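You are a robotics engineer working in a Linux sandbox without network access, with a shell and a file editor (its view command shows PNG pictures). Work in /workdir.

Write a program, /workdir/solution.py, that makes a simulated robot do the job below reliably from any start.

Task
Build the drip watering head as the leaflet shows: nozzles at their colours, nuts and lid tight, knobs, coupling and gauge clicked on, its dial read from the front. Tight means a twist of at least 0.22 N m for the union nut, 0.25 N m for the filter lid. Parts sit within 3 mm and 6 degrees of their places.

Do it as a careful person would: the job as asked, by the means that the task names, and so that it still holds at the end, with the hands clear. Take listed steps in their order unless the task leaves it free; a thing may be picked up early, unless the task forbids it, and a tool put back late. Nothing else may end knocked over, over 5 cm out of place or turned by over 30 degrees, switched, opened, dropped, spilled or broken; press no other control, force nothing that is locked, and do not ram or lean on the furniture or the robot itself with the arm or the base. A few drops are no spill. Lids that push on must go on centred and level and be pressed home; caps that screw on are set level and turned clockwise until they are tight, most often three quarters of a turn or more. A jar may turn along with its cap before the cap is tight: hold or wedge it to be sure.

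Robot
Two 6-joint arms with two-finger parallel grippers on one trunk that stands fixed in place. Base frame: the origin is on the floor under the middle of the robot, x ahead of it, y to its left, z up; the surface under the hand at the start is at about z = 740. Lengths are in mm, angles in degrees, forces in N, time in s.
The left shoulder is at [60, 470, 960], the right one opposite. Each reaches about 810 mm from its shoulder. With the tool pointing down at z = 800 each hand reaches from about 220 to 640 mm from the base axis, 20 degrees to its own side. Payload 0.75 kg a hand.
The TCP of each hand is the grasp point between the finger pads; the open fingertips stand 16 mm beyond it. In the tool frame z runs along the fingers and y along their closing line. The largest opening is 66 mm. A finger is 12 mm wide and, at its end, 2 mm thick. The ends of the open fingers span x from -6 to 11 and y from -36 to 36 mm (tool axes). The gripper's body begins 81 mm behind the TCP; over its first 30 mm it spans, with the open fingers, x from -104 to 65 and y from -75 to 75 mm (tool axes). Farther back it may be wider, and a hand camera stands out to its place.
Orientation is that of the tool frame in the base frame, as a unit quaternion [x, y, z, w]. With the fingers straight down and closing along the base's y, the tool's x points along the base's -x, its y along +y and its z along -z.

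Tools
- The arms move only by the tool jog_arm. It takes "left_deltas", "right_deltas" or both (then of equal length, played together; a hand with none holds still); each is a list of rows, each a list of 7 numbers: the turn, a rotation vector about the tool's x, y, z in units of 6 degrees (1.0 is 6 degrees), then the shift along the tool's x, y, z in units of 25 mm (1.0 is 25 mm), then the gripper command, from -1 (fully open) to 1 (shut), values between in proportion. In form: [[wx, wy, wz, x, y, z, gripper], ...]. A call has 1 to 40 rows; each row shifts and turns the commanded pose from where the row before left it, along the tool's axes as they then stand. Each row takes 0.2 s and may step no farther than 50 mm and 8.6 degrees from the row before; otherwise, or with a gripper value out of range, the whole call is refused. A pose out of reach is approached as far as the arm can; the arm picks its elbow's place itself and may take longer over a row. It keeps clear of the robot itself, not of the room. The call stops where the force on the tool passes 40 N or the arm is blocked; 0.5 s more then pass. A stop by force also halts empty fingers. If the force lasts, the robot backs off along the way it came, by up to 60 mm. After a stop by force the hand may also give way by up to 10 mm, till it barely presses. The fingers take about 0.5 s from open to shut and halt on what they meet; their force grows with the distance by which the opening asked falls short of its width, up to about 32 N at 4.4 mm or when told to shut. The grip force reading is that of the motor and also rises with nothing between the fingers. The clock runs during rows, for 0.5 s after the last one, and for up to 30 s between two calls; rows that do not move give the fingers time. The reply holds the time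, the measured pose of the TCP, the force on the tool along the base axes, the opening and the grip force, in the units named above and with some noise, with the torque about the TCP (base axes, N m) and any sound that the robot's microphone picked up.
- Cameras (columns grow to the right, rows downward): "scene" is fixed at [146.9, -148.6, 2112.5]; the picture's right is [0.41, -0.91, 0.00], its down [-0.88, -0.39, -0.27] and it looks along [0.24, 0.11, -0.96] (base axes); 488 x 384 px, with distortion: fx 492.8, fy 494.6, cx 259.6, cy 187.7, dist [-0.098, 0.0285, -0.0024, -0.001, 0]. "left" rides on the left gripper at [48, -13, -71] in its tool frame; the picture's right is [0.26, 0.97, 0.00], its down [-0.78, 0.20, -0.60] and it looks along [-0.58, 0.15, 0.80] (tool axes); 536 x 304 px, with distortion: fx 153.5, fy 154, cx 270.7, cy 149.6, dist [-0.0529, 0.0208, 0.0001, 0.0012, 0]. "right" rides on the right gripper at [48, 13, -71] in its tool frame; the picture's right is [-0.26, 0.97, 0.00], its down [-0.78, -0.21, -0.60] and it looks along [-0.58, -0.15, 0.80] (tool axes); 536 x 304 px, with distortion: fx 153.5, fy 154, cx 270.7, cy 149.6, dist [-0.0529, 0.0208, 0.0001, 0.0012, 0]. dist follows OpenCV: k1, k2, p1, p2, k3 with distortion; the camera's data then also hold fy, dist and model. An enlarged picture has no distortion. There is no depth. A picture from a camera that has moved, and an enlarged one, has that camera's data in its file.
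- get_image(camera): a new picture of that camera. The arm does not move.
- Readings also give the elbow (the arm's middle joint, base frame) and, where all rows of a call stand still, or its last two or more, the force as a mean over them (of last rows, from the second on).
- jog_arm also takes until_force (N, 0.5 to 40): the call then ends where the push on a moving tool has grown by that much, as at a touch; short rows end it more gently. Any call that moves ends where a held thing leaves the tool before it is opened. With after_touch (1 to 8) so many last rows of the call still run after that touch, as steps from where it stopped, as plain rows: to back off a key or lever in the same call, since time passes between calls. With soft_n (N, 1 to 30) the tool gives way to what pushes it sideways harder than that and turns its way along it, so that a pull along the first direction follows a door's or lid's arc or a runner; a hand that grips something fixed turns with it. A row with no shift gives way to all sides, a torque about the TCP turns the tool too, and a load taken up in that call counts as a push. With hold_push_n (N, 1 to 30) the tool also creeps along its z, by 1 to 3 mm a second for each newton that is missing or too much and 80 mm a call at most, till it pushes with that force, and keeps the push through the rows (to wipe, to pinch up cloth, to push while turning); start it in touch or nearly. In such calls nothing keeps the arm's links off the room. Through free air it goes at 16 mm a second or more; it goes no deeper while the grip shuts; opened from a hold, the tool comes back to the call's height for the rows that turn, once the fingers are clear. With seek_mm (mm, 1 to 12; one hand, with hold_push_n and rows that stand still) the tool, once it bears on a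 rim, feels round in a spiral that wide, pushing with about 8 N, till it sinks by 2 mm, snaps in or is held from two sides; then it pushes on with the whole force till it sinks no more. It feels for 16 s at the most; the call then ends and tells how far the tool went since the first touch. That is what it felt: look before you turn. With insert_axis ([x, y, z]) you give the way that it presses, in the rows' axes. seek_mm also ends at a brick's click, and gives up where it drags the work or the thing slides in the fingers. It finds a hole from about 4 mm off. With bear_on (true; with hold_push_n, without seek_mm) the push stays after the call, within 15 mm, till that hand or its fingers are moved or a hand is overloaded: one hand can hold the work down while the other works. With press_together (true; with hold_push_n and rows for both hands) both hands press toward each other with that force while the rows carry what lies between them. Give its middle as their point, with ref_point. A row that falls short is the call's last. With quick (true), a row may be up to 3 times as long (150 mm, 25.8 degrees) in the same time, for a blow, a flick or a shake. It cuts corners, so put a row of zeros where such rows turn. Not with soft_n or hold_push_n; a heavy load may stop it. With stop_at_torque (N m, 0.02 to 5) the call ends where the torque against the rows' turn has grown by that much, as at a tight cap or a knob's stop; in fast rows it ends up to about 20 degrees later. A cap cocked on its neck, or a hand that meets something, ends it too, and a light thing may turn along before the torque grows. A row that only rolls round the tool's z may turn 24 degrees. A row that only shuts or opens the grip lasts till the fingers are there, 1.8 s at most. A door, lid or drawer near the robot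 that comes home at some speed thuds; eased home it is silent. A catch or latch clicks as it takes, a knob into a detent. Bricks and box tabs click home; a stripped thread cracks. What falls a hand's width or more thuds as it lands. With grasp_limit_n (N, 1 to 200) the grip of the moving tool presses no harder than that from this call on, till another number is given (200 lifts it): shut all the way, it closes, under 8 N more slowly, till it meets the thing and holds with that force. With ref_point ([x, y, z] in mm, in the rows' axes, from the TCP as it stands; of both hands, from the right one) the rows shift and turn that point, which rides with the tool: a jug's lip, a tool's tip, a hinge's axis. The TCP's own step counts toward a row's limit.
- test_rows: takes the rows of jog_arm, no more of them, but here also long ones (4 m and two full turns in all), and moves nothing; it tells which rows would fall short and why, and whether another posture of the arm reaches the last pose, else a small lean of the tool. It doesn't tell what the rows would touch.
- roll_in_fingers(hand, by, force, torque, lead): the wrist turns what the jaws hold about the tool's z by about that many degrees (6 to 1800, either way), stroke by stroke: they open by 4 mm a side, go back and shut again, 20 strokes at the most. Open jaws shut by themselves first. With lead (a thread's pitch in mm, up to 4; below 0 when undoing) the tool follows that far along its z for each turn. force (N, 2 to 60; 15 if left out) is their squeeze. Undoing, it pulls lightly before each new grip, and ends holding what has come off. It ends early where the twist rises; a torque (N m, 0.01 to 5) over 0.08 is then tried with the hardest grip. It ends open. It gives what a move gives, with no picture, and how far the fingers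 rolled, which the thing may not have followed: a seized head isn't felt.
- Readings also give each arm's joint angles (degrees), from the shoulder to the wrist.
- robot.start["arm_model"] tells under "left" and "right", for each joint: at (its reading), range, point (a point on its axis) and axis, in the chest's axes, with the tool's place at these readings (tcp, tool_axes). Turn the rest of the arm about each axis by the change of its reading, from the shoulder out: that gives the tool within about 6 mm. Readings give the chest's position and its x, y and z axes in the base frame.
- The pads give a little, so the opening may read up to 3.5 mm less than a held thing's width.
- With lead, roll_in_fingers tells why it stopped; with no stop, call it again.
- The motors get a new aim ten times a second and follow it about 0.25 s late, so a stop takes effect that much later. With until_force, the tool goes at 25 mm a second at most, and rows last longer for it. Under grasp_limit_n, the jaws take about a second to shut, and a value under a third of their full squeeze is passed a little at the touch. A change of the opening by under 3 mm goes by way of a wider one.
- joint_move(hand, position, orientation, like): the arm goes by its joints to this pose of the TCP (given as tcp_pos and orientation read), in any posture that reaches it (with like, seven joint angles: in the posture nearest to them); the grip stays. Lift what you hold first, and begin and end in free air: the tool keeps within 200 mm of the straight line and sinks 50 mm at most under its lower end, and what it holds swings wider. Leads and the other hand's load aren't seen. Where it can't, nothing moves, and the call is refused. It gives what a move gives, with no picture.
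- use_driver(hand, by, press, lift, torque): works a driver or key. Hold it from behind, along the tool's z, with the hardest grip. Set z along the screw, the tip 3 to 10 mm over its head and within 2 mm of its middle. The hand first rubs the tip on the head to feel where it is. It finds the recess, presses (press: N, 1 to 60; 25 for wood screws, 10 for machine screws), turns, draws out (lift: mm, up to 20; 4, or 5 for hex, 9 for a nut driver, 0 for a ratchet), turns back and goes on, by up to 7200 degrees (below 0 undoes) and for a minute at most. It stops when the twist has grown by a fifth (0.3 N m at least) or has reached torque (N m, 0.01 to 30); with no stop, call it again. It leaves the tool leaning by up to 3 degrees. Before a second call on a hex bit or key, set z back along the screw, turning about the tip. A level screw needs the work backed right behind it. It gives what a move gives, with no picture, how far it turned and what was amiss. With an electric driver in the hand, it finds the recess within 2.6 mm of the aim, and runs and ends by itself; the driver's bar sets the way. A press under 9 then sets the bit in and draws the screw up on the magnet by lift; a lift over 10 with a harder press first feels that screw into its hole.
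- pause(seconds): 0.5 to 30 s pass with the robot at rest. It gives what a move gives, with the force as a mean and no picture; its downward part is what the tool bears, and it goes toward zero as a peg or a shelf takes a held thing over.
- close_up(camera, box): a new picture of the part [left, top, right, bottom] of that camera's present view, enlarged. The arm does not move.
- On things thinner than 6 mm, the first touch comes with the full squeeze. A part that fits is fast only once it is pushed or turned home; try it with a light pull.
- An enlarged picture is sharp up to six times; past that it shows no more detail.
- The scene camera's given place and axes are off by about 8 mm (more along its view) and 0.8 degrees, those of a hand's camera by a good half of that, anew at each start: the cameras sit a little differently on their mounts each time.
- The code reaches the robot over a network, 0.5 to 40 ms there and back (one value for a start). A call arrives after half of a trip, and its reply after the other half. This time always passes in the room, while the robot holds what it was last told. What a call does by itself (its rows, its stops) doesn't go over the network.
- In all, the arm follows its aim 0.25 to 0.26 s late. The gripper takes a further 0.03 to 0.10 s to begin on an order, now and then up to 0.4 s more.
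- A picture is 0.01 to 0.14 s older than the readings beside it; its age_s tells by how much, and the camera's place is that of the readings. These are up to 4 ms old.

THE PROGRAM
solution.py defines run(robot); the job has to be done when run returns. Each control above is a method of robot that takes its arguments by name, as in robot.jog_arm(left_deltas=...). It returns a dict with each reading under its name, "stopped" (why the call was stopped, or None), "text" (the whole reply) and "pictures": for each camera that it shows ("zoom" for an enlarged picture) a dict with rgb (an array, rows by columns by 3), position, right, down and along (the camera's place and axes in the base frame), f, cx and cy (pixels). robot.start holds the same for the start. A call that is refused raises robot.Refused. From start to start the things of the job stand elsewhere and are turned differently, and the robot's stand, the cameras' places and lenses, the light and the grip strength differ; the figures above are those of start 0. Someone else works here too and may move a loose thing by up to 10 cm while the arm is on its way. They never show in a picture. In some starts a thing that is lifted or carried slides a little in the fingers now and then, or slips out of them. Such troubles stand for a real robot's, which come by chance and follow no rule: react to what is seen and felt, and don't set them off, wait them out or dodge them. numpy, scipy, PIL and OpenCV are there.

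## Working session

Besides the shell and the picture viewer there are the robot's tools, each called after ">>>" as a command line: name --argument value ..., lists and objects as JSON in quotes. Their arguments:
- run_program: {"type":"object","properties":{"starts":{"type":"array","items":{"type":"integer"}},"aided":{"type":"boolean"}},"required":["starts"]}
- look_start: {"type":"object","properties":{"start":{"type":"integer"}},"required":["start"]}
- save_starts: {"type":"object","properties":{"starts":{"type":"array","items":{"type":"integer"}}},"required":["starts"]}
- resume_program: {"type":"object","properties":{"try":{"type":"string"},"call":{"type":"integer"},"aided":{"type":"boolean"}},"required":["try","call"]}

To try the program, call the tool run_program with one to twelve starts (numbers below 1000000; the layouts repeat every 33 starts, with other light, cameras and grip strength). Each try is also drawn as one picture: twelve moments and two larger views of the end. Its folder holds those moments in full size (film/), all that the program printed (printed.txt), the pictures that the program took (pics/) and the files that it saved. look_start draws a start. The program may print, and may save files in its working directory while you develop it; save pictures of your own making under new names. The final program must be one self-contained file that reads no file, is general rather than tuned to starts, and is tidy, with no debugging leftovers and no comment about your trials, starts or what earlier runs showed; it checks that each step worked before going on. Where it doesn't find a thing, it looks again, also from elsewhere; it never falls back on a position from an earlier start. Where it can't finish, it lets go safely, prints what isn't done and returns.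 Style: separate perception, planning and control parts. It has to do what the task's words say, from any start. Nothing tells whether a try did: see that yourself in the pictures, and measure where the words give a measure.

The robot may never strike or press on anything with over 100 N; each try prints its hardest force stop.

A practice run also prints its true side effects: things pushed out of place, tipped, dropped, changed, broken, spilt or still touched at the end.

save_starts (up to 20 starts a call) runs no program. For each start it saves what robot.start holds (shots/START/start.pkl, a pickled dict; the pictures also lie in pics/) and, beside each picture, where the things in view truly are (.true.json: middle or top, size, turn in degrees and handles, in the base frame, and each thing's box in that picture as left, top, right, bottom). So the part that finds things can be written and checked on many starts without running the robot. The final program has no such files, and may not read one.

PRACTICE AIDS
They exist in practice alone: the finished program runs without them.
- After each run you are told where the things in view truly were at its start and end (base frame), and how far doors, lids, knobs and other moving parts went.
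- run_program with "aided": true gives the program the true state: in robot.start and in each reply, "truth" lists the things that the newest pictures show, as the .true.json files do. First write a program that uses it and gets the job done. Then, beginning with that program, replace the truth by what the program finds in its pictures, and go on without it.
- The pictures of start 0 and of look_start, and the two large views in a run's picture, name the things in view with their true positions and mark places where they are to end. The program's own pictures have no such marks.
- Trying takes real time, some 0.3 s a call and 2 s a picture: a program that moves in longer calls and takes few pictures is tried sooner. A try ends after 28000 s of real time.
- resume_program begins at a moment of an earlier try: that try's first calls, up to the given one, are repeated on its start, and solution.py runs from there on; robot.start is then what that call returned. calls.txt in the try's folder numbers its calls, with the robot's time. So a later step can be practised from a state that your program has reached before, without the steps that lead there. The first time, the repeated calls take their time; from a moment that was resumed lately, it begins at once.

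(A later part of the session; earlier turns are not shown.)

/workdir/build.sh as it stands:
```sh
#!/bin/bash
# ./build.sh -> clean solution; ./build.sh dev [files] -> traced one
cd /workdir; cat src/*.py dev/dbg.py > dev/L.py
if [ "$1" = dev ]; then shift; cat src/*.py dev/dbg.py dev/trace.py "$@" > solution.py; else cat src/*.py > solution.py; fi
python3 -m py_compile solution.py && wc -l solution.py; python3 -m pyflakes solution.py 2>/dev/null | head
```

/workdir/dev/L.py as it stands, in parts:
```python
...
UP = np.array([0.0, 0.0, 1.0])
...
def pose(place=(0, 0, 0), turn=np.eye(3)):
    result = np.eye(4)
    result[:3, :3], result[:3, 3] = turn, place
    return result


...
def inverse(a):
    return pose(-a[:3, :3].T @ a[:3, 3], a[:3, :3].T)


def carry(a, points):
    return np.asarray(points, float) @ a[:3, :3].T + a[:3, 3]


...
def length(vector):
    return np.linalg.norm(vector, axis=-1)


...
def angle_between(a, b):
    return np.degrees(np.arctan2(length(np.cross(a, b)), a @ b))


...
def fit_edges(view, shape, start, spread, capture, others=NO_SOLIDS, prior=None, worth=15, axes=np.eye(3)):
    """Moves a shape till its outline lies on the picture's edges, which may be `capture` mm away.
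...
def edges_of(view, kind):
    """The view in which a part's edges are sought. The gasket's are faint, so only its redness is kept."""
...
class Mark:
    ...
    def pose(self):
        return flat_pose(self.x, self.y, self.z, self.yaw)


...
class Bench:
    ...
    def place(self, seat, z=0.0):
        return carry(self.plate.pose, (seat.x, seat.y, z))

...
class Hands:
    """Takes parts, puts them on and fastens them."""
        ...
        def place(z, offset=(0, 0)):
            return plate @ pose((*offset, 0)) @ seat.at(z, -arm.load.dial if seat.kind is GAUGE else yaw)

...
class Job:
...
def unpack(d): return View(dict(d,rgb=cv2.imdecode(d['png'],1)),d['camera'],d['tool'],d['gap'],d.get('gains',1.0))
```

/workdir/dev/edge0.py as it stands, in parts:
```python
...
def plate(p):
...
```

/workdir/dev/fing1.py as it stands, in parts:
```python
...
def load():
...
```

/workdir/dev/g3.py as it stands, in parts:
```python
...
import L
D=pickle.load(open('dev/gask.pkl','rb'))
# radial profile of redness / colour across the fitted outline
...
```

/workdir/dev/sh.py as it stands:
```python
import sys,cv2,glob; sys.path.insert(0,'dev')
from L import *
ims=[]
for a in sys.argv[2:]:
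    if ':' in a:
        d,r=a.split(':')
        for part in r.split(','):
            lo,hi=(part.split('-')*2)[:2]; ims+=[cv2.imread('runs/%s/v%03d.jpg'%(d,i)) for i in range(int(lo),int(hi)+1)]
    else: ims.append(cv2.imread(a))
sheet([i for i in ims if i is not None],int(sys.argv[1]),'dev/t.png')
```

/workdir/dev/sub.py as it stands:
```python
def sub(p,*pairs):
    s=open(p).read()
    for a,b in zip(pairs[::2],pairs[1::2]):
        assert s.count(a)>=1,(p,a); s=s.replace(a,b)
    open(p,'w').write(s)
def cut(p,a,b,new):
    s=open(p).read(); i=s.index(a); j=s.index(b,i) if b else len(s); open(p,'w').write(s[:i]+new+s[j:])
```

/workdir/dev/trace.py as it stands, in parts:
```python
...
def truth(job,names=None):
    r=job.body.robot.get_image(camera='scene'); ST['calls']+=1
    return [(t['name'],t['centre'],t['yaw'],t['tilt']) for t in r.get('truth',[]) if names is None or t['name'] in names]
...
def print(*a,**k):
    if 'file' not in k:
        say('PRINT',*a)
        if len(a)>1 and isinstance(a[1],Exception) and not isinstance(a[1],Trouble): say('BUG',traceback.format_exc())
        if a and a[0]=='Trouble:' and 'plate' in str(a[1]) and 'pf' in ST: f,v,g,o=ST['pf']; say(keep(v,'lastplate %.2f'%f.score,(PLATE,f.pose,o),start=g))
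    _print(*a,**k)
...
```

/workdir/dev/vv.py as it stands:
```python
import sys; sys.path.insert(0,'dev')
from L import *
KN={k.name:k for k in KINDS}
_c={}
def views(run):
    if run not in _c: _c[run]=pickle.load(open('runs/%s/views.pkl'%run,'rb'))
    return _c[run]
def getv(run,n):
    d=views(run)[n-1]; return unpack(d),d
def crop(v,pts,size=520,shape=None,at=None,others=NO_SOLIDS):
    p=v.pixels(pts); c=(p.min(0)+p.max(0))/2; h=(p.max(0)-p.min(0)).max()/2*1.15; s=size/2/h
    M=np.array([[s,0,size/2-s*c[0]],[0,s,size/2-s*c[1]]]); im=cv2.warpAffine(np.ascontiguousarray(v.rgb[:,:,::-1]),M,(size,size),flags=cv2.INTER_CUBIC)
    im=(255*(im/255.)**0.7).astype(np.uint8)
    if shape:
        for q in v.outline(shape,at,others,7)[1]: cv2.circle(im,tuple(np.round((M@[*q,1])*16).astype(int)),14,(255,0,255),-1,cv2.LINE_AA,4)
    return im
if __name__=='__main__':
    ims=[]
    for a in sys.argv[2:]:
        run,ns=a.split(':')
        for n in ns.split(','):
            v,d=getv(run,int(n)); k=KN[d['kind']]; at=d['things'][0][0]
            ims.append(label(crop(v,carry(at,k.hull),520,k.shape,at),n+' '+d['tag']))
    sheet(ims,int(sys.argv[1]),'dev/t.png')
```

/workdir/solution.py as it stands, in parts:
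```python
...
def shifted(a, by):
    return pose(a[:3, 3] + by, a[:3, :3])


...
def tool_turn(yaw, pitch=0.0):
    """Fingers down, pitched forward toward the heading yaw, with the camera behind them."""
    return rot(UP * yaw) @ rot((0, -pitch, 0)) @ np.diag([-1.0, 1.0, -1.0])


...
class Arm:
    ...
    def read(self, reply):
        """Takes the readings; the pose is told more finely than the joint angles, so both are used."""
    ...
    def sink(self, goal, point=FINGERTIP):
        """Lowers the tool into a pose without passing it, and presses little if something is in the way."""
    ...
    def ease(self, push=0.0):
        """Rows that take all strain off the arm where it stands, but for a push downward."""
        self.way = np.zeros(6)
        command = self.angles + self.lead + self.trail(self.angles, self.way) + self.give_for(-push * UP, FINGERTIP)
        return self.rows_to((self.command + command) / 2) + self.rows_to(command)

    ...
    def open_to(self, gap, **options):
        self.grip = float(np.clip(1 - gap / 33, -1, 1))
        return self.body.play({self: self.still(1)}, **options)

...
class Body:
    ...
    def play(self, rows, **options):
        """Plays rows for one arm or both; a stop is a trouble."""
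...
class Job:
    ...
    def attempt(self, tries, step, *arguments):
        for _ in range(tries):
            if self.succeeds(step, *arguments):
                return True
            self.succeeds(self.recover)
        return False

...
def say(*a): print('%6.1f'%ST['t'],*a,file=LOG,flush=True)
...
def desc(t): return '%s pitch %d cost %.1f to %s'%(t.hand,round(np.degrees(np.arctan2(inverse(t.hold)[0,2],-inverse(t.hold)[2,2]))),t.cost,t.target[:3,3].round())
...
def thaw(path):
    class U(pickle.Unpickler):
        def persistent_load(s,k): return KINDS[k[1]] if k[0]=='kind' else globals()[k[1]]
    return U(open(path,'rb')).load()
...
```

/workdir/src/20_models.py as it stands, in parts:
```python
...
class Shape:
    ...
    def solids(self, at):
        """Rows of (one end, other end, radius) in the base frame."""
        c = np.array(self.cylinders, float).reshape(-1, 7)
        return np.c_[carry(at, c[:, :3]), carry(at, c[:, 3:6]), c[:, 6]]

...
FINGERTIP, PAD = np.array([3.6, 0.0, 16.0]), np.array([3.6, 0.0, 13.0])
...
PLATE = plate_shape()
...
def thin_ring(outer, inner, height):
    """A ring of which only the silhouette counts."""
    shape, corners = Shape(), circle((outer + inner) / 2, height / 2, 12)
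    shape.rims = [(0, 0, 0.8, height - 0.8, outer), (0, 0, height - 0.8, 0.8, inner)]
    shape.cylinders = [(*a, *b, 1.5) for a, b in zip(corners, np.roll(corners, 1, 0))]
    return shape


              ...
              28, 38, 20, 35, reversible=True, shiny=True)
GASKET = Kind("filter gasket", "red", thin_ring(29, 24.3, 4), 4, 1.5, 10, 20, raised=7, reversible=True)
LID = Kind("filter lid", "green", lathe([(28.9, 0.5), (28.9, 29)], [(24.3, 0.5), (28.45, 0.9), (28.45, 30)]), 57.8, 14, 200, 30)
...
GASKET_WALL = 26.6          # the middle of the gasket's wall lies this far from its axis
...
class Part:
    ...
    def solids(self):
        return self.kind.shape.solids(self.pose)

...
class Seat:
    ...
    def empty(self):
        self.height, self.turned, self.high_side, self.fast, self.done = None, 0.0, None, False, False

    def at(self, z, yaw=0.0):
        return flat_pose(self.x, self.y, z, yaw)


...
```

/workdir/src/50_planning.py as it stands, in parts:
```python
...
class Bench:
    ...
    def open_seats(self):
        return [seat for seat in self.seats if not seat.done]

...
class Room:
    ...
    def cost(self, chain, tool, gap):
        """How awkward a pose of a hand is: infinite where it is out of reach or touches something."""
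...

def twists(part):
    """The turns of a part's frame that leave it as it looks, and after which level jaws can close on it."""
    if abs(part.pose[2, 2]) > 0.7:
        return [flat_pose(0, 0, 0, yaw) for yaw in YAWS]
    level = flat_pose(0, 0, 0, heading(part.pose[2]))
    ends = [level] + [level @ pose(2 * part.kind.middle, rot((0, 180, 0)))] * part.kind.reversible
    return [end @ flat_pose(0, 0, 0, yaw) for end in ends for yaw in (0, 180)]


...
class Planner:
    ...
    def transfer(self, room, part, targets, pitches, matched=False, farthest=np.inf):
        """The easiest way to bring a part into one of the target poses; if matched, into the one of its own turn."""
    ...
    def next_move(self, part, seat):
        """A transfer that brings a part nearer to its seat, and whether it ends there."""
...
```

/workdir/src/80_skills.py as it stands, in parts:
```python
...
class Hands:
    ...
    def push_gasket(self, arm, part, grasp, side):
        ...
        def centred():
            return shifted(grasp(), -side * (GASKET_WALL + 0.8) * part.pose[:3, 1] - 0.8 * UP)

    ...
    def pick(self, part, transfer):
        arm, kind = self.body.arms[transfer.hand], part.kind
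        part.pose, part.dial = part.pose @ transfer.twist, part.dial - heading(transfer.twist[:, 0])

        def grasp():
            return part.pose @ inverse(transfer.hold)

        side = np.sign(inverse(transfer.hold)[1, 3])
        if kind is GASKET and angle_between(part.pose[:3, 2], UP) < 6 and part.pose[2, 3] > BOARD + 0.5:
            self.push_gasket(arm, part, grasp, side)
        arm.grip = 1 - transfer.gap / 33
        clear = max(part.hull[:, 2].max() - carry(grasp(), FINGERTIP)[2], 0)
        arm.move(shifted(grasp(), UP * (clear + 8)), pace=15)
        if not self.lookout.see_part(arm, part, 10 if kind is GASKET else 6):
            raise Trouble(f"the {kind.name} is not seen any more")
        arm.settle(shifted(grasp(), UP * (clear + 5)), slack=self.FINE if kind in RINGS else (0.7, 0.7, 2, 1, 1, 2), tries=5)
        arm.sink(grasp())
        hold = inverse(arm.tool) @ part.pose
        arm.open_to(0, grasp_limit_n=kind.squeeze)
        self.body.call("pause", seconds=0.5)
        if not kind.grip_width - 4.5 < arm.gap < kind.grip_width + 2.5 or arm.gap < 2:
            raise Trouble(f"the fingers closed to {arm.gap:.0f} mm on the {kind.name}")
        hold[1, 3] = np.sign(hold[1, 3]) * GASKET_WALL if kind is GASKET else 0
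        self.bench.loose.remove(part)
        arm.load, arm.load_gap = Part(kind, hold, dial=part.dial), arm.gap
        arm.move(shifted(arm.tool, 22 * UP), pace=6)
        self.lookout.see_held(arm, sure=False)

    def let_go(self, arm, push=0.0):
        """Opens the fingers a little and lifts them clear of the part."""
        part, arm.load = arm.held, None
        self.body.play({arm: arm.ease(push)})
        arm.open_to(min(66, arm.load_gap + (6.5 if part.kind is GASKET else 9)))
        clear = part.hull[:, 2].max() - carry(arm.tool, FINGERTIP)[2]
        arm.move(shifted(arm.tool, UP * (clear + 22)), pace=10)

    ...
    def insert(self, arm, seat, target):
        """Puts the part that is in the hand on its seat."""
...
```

View /workdir/dev/t.png

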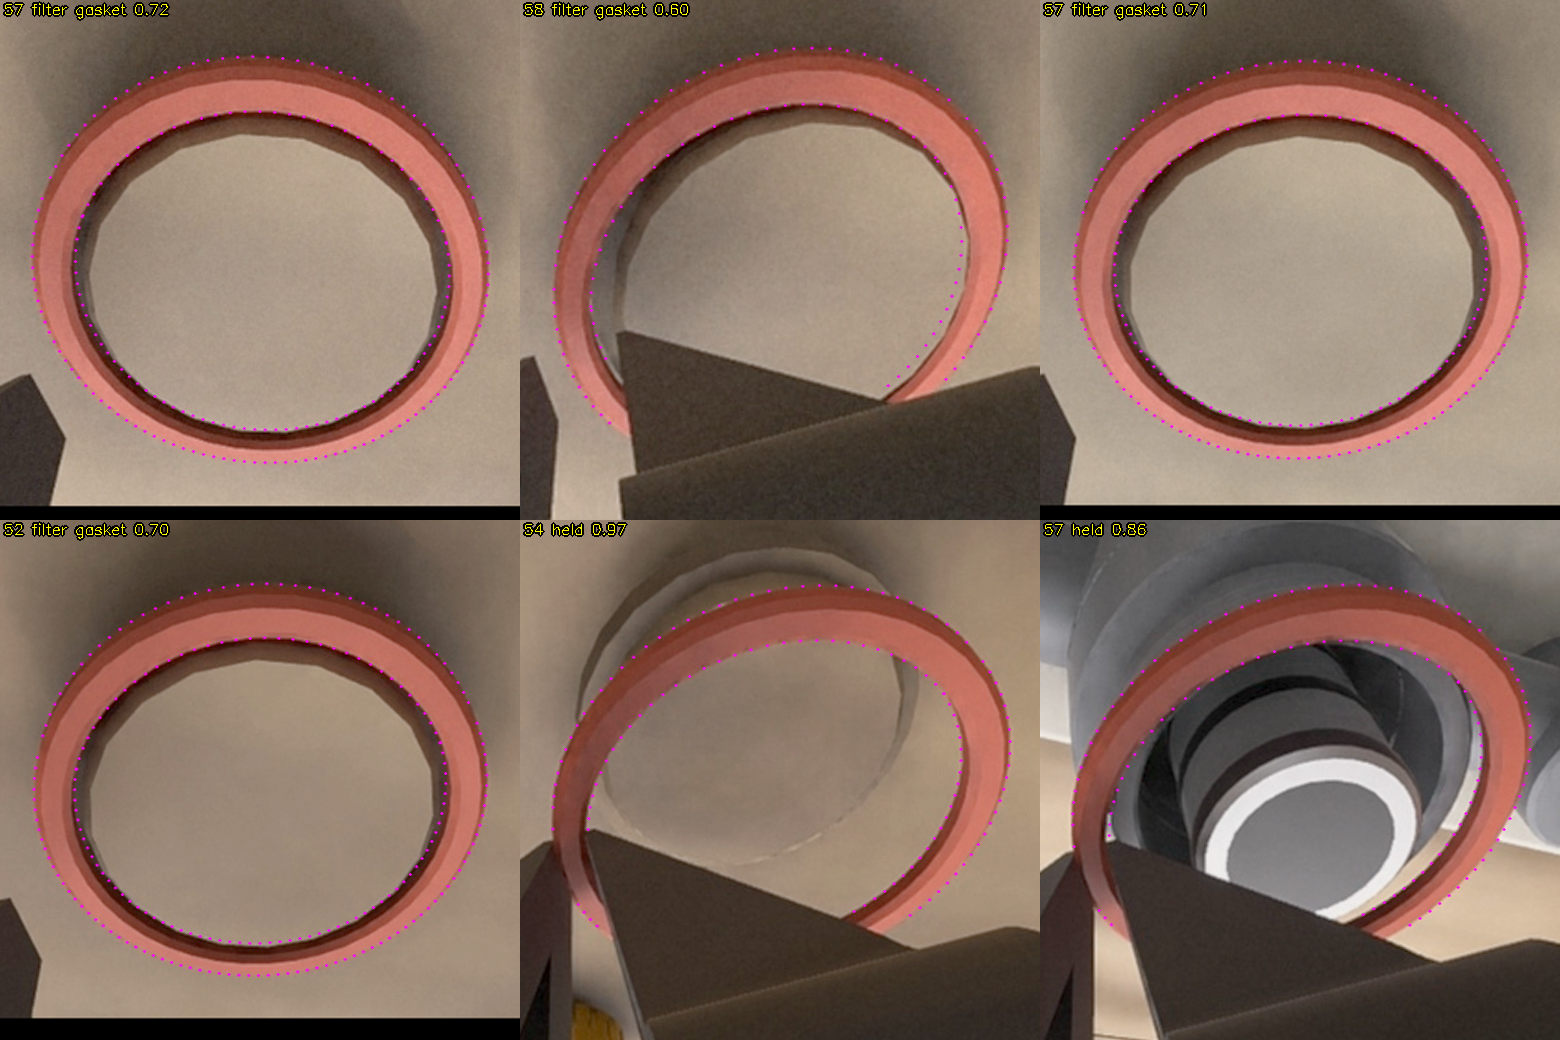

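```bash
cd /workdir; python3 - <<'E'
import json,glob
S={}
for f in glob.glob('shots/*/pics/*.true.json'):
    j=json.load(open(f)); j=j if isinstance(j,list) else j.get('things',j)
    for t in j:
        if any(k in t['name'] for k in ('gasket','lid','seal')): S.setdefault(t['name'],set()).add((tuple(t.get('size',())),t['centre'][2]))
print(S)
E
grep -h -A3 'lower True.*end' runs/03[2-8]*/log.txt | grep SEATED | grep -v '\] \[' | awk '$4=="True"' | cut -c8-90
cat > dev/g4.py <<'E'
from vv import *
D=pickle.load(open('dev/gask.pkl','rb'))
for outer,inner,c in ((29,24.3,.8),(29,24.3,0),(29,24.0,0),(29,23.8,.3),(29.5,24.3,.8),(29.5,24,.8),(29.5,24,.3)):
    s=thin_ring(outer,inner,4); s.rims=[(0,0,c,4-c,outer),(0,0,4-c,c,inner)]
    R=[];Hh=[];SS=[]
    for d,lid,P,H,S in D:
        if not P: continue
        r=[]
        for x in P:
            v=unpack(x); at=x['things'][0][0]; f=fit_edges(edges_of(v,GASKET),s,at,[20,20,20,8,8,.01],1.5,worth=25); r+=[f.pose[2,3]-lid-7,f.score]
        if len(r)==6 and angle_between(f.pose[:3,2],UP)<4: R.append(r)
        for x in H[:1]:
            v=unpack(x); at=x['things'][0][0]; f=fit_edges(edges_of(v,GASKET),s,at,[20,20,20,8,8,.01],1.5,worth=25); h=inverse(v.tool)@f.pose
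            Hh.append([abs(h[1,3]),carry(inverse(h),FINGERTIP)[2],length(carry(inverse(h),FINGERTIP)[:2]),f.score])
        for x in S:
            v=unpack(x); at=x['things'][0][0]; f=fit_edges(edges_of(v,GASKET),s,at,[20,20,20,8,8,.01],1.5,x['things'][0][1] if 0 else PLATE.solids(x['plate']),worth=25)
            if angle_between(f.pose[:3,2],UP)<5: SS.append([(inverse(x['plate'])@f.pose)[2,3]-61.4,f.score])
    print(outer,inner,c,'rest',np.median(R,0),np.std(R,0)[::2],'held',np.median(Hh,0),np.std(Hh,0),'seat',np.median(SS,0),len(SS),flush=True)
E
OMP_NUM_THREADS=1 python3 dev/g4.py
```

```text
{'rubber seal': {((20.0, 20.0, 5.0), 757.0)}, 'filter gasket': {((58.0, 58.0, 4.0), 757.0)}, 'filter lid': {((58.0, 58.0, 30.0), 763.0)}}
  SEATED True True 0.90 78 [-0.2  0.1  0.8 -0.6 -0. ]  v57
  SEATED True True 0.90 78 [ 0.4 -1.   1.1 -0.5  1.4]  v71
  SEATED True True 0.90 64 [-0.3  0.5  1.  -0.4 -0.2]  v74
  SEATED True True 0.95 77 [-1.2  0.9  0.6  0.5  0.7]  v92
  SEATED True True 0.87 81 [-1.  -0.2  0.4 -1.   2.7]  v60
  SEATED True True 0.90 34 [-0.2  0.4 -1.3 -2.5  1.2]  v117
  SEATED True True 0.99 79 [-0.4  0.3  0.5  0.4  0.1]  v62
  SEATED True True 0.89 89 [-1.1 -0.   1.6  0.   1. ]  v61
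  SEATED True True 0.84 75 [ 0.1 -0.6  0.6  0.6  0.8]  v82
  SEATED True True 0.88 81 [-0.7  0.   0.6 -1.3  0.5]  v64
  SEATED True True 0.90 35 [ 1.   0.1 -0.5 -0.8 -3.7]  v56
  SEATED True True 0.90 56 [ 0.2  0.1  0.5  1.1 -0.3]  v333
  SEATED True True 0.99 89 [-1.3  0.1  0.2 -0.   1. ]  v75
  SEATED True True 0.96 56 [ 0.2  0.1  2.   0.3 -0.9]  v157
  SEATED True True 0.98 88 [-0.4 -0.2  2.   0.   0.7]  v171
  SEATED True True 0.97 79 [-1.3  0.7  1.   0.1  1.3]  v60
  SEATED True True 0.88 58 [0.1 0.  0.9 0.8 0.2]  v67
  SEATED True True 0.90 83 [-0.3 -0.1  0.5 -0.1  0.3]  v118
  SEATED True True 0.91 121 [-0.9  0.1  0.4 -0.7  0.3]  v68
  SEATED True True 0.90 39 [ 0.2  0.1 -0.4  2.4 -2.4]  v87
  SEATED True True 0.90 87 [-0.6 -0.3  1.1 -1.4  0.6]  v67
  SEATED True True 0.99 83 [-1.3 -0.   0.8 -0.   3.3]  v56
  SEATED True True 0.90 61 [ 0.4  0.   0.4 -0.5  0.6]  v57
  SEATED True True 0.99 75 [-0.8  1.2  0.8  0.5  1.1]  v62
  SEATED True True 0.87 88 [-0.5 -0.9  1.   0.9  0.9]  v67
  SEATED True True 0.89 74 [-0.3  0.5  1.2 -0.8 -1.3]  v62
  SEATED True True 0.99 79 [-0.5  0.3  1.2  0.6 -0.4]  v64
  SEATED True True 0.99 75 [-0.3 -0.3  0.8 -0.7 -0.3]  v54
  SEATED True True 0.89 91 [-0.3 -0.7  0.6 -0.9  0.1]  v72
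  SEATED True True 1.00 42 [ 1.2  0.4  0.1  3.  -2.1]  v93
  SEATED True True 0.88 84 [-0.5 -0.4  0.9 -0.5  0.7]  v52
29 24.3 0.8 rest [1.91 0.81 2.12 0.82 2.34 0.7 ] [1.   0.97 1.09] held [26.56  2.35 26.53  0.98] [0.37 0.9  0.32 0.02] seat [0.7  0.99] 38
29 24.3 0 rest [1.79 0.72 1.7  0.67 1.66 0.72] [0.91 0.95 1.03] held [26.85  3.04 26.82  0.66] [2.18 4.21 1.74 0.11] seat [0.03 0.98] 35
29 24.0 0 rest [2.35 0.72 1.76 0.68 1.68 0.7 ] [1.   1.04 1.05] held [26.94  2.71 26.93  0.55] [3.38 6.95 2.52 0.09] seat [-0.04  0.98] 32
29 23.8 0.3 rest [2.7  0.75 1.95 0.67 1.94 0.69] [1.02 1.09 1.08] held [26.89  2.23 26.91  0.57] [3.28 7.01 2.35 0.08] seat [0.27 0.98] 30
29.5 24.3 0.8 rest [0.5  0.85 0.95 0.72 0.99 0.71] [1.02 0.97 1.09] held [26.98  3.97 27.    0.73] [1.36 2.78 1.04 0.07] seat [-1.25  0.96] 33
29.5 24 0.8 rest [1.19 0.81 0.88 0.65 0.8  0.69] [1.   1.01 1.08] held [26.97  3.7  27.02  0.61] [2.04 4.35 1.47 0.05] seat [-1.19  0.97] 32
29.5 24 0.3 rest [0.61 0.73 0.27 0.67 0.27 0.69] [1.02 1.02 1.06] held [27.16  4.38 27.29  0.52] [4.12 8.45 2.85 0.07] seat [-1.56  0.98] 30
```

```bash
cd /workdir; cat dev/ex24.py; cat dev/sub.py; ls runs/038_start269/*.pkl; sed -n '225,229p' runs/038_start269/calls.txt | cut -c1-150; grep -n 'opening(\|holds(' src/*.py
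```

```text
def run(robot):
    try:
        job=thaw('/workdir/runs/034_start222/state265.pkl'); job.body.robot=robot; job.vain_searches=Counter(); job.body.calibration.given_mounts=dict(job.body.calibration.mounts)
        for arm in job.body.arms.values(): arm.gains=np.ones(3); arm.adrift=False
        for k in range(2): job.attempt(1,job.fill,job.bench.open_seats[0])
        job.attempt(1,job.finish)
    except BaseException: say(traceback.format_exc()); raise
def sub(p,*pairs):
    s=open(p).read()
    for a,b in zip(pairs[::2],pairs[1::2]):
        assert s.count(a)>=1,(p,a); s=s.replace(a,b)
    open(p,'w').write(s)
def cut(p,a,b,new):
    s=open(p).read(); i=s.index(a); j=s.index(b,i) if b else len(s); open(p,'w').write(s[:i]+new+s[j:])
runs/038_start269/state165.pkl
runs/038_start269/state212.pkl
runs/038_start269/state227.pkl
runs/038_start269/state236.pkl
runs/038_start269/state245.pkl
runs/038_start269/state254.pkl
runs/038_start269/state263.pkl
runs/038_start269/state272.pkl
runs/038_start269/state281.pkl
runs/038_start269/state290.pkl
runs/038_start269/state71.pkl
runs/038_start269/views.pkl
225 368.4 s close_up
226 374.8 s jog_arm
227 374.9 s close_up
228 377.1 s close_up
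229 378.1 s jog_arm
src/50_planning.py:189:def opening(kind, play=18):
src/50_planning.py:193:def holds(kind, pitches):
src/50_planning.py:228:        for gap, narrow in ((opening(part.kind), 0), (opening(part.kind, 7), 8)):
src/50_planning.py:231:            for (hand, chain), hold in itertools.product(self.chains.items(), holds(part.kind, pitches)):
src/50_planning.py:237:                    put = np.array([room.cost(chain, tool, opening(part.kind) - 8) for tool in targets @ inverse(hold)])
src/50_planning.py:266:        return any(room.cost(chain, part.pose @ turn @ inverse(hold), opening(part.kind)) < self.EASY
src/50_planning.py:267:                   for chain in self.chains.values() for hold in holds(part.kind, (-40, 45, 50)) for turn in twists(part))
src/50_planning.py:310:            best = cheapest(Transfer(room.cost(chain, target @ inverse(load.pose), opening(kind) - 8), target=target)
```

```bash
cd /workdir; cp -r src src_038; cat > /tmp/e.py <<'E'
exec(open('dev/sub.py').read())
sub('src/20_models.py','thin_ring(29, 24.3, 4), 4, 1.5, 10, 20,','thin_ring(29, 24.3, 4), 58, 1.5, 10, 20,')
cut('src/50_planning.py','def opening(kind','def twists(part)','''def by_wall(hold):
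    return abs(hold[1, 3]) > GASKET_WALL / 2


def opening(kind, hold, play=18):
    return 9 if by_wall(hold) else min(66, kind.grip_width + play)


def holds(kind, pitches, cramped=False):
    """Poses that a part may have in the hand. The gasket is taken by its wall, which keeps it round, if there is room."""
    for pitch, side in itertools.product(pitches, (-1, 1) if kind is GASKET and not cramped else (0,)):
        axes = tool_turn(0, pitch)
        yield inverse(pose((0, side * (GASKET_WALL + 0.8), kind.grip_height + 3) - axes @ PAD, axes))


''')
sub('src/50_planning.py','''        for gap, narrow in ((opening(part.kind), 0), (opening(part.kind, 7), 8)):
''','''        for cramped in (False, True):
''','''holds(part.kind, pitches)):
                tools = [at @ turn @ inverse(hold) for turn in turns]
                take = np.array([room.cost(chain, tool, gap) for tool in tools]) + narrow
                if part.kind is GASKET:
''','''holds(part.kind, pitches, cramped)):
                tools, gap = [at @ turn @ inverse(hold) for turn in turns], opening(part.kind, hold, 7 if cramped else 18)
                take = np.array([room.cost(chain, tool, gap) for tool in tools]) + 8 * cramped
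                if by_wall(hold):
''','opening(part.kind) - 8','opening(part.kind, hold) - 8','inverse(hold), opening(part.kind)) <','inverse(hold), opening(part.kind, hold)) <',
'opening(kind) - 8), target=target)\n                            for','opening(kind, load.pose) - 8),\n                                     target=target) for')
sub('src/80_skills.py','''        side = np.sign(inverse(transfer.hold)[1, 3])
        if kind is GASKET and angle''','''        side = np.sign(inverse(transfer.hold)[1, 3]) * by_wall(transfer.hold)
        width = GASKET.height if side else kind.grip_width
        if side and angle''','''        arm.sink(grasp())
''','''        arm.sink(shifted(grasp(), -1.2 * UP * (kind is GASKET)))        # it is so low that the fingertips may well touch down
''','kind.grip_width - 4.5 < arm.gap < kind.grip_width + 2.5 or arm.gap < 2:','max(2, width - 4.5) < arm.gap < width + 2.5:',
'hold[1, 3] = np.sign(hold[1, 3]) * GASKET_WALL if kind is GASKET else 0','hold[1, 3] = np.sign(hold[1, 3]) * GASKET_WALL if side else 0',
'''        part, arm.load = arm.held, None
        self.body.play({arm: arm.ease(push)})
        arm.open_to(min(66, arm.load_gap + (6.5 if part.kind is GASKET else 9)))
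''','''        part, play, arm.load = arm.held, 6.5 if by_wall(arm.load.pose) else 9, None
        self.body.play({arm: arm.ease(push)})
        arm.open_to(min(66, arm.load_gap + play))
''','part.pose[:3, 1] - 0.8 * UP)','part.pose[:3, 1] - 1.5 * UP)')
E
python3 /tmp/e.py; cat > dev/ex25.py <<'E'

def run(robot):
    try:
        job=thaw('/workdir/runs/038_start269/state227.pkl'); job.body.robot=robot
        for k in range(3):
            if job.bench.open_seats[0].kind is GASKET: job.attempt(1,job.fill,job.bench.open_seats[0])
        job.attempt(1,job.finish)
    except BaseException: say(traceback.format_exc()); raise
E
./build.sh dev dev/ex25.py; cat > /tmp/t.py <<'E'
import os,sys
os.chdir('/tmp/w'); sys.path.insert(0,'/workdir')
import solution as S, numpy as np
j=S.thaw('/workdir/runs/038_start269/state227.pkl'); seat=j.bench.open_seats[0]; part=[p for p in j.bench.loose if p.kind is S.GASKET][0]
print(part.pose.round(2)); tr,last=j.planner.next_move(part,seat); print(S.desc(tr),last,tr.gap,(part.pose@tr.twist@S.inverse(tr.hold)).round(2))
E
python3 /tmp/t.py
```

```text
2630 solution.py
[[ -0.01   1.    -0.05 380.65]
 [ -0.91  -0.03  -0.41  27.17]
 [ -0.41   0.04   0.91 813.25]
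 [  0.     0.     0.     1.  ]]
left pitch 20 cost 9.1 to [381.  30. 821.] True 65 [[ -0.22   0.97   0.13 379.48]
 [  0.98   0.21   0.08  20.82]
 [  0.05   0.15  -0.99 830.03]
 [  0.     0.     0.     1.  ]]
```

>>> resume_program --try "038_start269" --call 227 --aided true

```text
start 269: the program ran to its end; ended at 409 s after 22 calls; force stops 0; side effects: none; picture: runs/039_start269/film.png
truly, at the start (base frame, mm): manifold plate middle [563.0, 39.0, 779.0], turned -89.0 degrees; rubber seal middle [440.0, 400.0, 757.0], turned -90.0 degrees; red nozzle middle [505.0, 330.0, 771.0], turned -90.0 degrees; rubber seal middle [440.0, 330.0, 757.0], turned -90.0 degrees; blue nozzle middle [505.0, 260.0, 771.0], turned -90.0 degrees; rubber seal middle [440.0, 260.0, 757.0], turned -90.0 degrees; yellow nozzle middle [505.0, 400.0, 771.0], turned -90.0 degrees; filter screen middle [308.0, -200.0, 764.0], turned -153.0 degrees; filter gasket middle [455.0, -260.0, 757.0], turned -90.0 degrees; union nut middle [575.0, 405.0, 756.0], turned -90.0 degrees; valve knob middle [643.0, 400.0, 758.0], turned -90.0 degrees; union nut middle [575.0, 330.0, 756.0], turned -90.0 degrees; valve knob middle [643.0, 330.0, 758.0], turned -90.0 degrees; union nut middle [575.0, 255.0, 756.0], turned -90.0 degrees; valve knob middle [643.0, 260.0, 758.0], turned -90.0 degrees; filter lid middle [545.0, -170.0, 763.0], turned -90.0 degrees
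truly, at the end (base frame, mm): manifold plate middle [312.0, 34.0, 779.0], turned -91.0 degrees; rubber seal middle [440.0, 400.0, 757.0], turned -90.0 degrees; red nozzle middle [505.0, 330.0, 771.0], turned -90.0 degrees; rubber seal middle [440.0, 330.0, 757.0], turned -90.0 degrees; blue nozzle middle [505.0, 260.0, 771.0], turned -90.0 degrees; rubber seal middle [440.0, 260.0, 757.0], turned -90.0 degrees; yellow nozzle middle [505.0, 400.0, 771.0], turned -90.0 degrees; filter screen middle [379.0, 33.0, 806.0], turned -139.0 degrees; filter gasket middle [379.0, 33.0, 804.0], turned -90.0 degrees; union nut middle [575.0, 405.0, 756.0], turned -90.0 degrees; valve knob middle [643.0, 400.0, 758.0], turned -90.0 degrees; union nut middle [575.0, 330.0, 756.0], turned -90.0 degrees; valve knob middle [643.0, 330.0, 758.0], turned -90.0 degrees; union nut middle [575.0, 255.0, 756.0], turned -90.0 degrees; valve knob middle [643.0, 260.0, 758.0], turned -90.0 degrees; filter lid middle [545.0, -171.0, 763.0], turned -90.0 degrees
Trouble: stopped in row 7 (left hand): the held thing left the tool; the commanded pose is now the measured one
```

```bash
cd /workdir; cut -c1-200 runs/039_start269/log.txt; python3 dev/sh.py 3 039_start269:1-6
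```

```text
   0.0 ===== filter gasket 0 call 0 real 300
   0.0  approach filter gasket [381.  27. 815.] left pitch 20 cost 9.1 to [381.  30. 821.]
 377.2   part filter gasket 1.00 at [380.1  27.4 813.6] tilt 24 d [-0.5  0.3  0.4] v1
 379.1   part filter gasket 0.98 at [380.1  26.9 814. ] tilt 24 d [-0.1 -0.5  0.3] v2
 384.3   sunk [ 0.2 -1.1  0.4 -0.3 -0.2 -0.1]
 385.8   closed 56.0 8.6
 388.8    ! jog_arm stopped in row 7 (left hand): the held thing left the tool; the commanded pose is now the measured one []
 388.8 PRINT Trouble: stopped in row 7 (left hand): the held thing left the tool; the commanded pose is now the measured one
 388.8 RECOVER call 11 
 388.8    left [380.  20. 854.] 44.5 v3
 398.1 find_plate 0.85 671 [316.  32. 740.] v4
 398.1 ===== filter gasket 0 call 19 real 322
 404.8   plate 0.79 689 d [-0.5  0.4 -0.5 -0.3 -0.1 -0.1]  v5
 404.8   SEATED True True 0.97 93 [ 0.7  0.7  1.4 -2.1  0.6]  v6
```

View /workdir/dev/t.png

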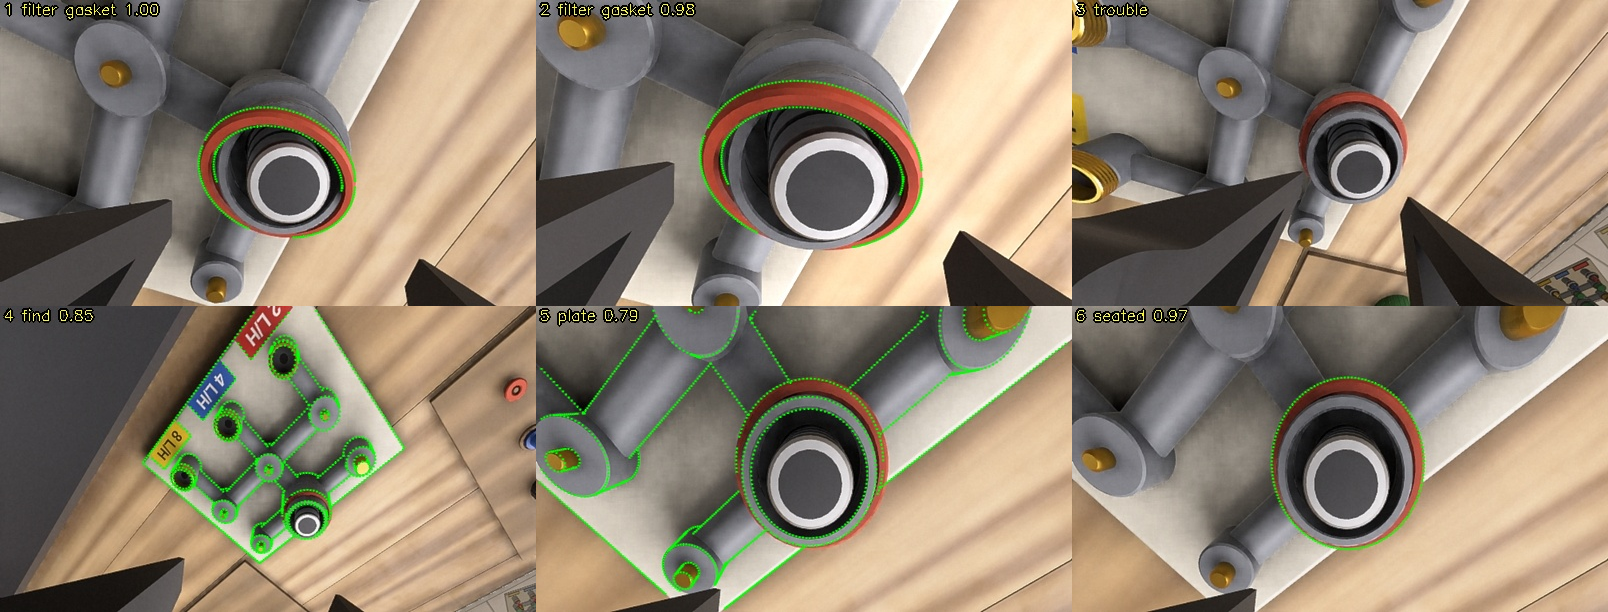

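```bash
cd /workdir; cat > dev/ex26.py <<'E'

def run(robot):
    try:
        job=Job(robot); job.attempt(3,job.get_ready); job.attempt(3,job.fill,job.bench.seats[0]); seat=job.bench.seats[1]; normal=Hands.PECKS
        rng=np.random.default_rng(int(robot.start['left_tcp_pos'][0]*10))
        for k in range(5):
            a,r=rng.uniform(0,6.28),(2,3,4,5,7)[k]; Hands.PECKS=[(r*np.cos(a),r*np.sin(a))]*2; say('OFFSET',Hands.PECKS[0])
            for n in range(7):
                job.attempt(1,job.fill,seat); Hands.PECKS=normal
                if seat.done: break
            say('RESULT',k,n,seat.done,seat.fast,truth(job,['filter gasket','filter screen']))
            if not seat.done or k==4: break
            part=Part(GASKET,job.bench.plate.pose@seat.at(seat.home+1.5)); seat.empty(); job.bench.loose.append(part)
            for n in range(4):
                if part in job.bench.loose and length((part.centre-job.bench.place(seat))[:2])<20: job.attempt(1,job.clear_away,part,None)
            say('CLEARED',truth(job,['filter gasket']))
        job.attempt(1,job.finish)
    except BaseException: say(traceback.format_exc()); raise
E
./build.sh dev dev/ex26.py
```

```text
2640 solution.py
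```

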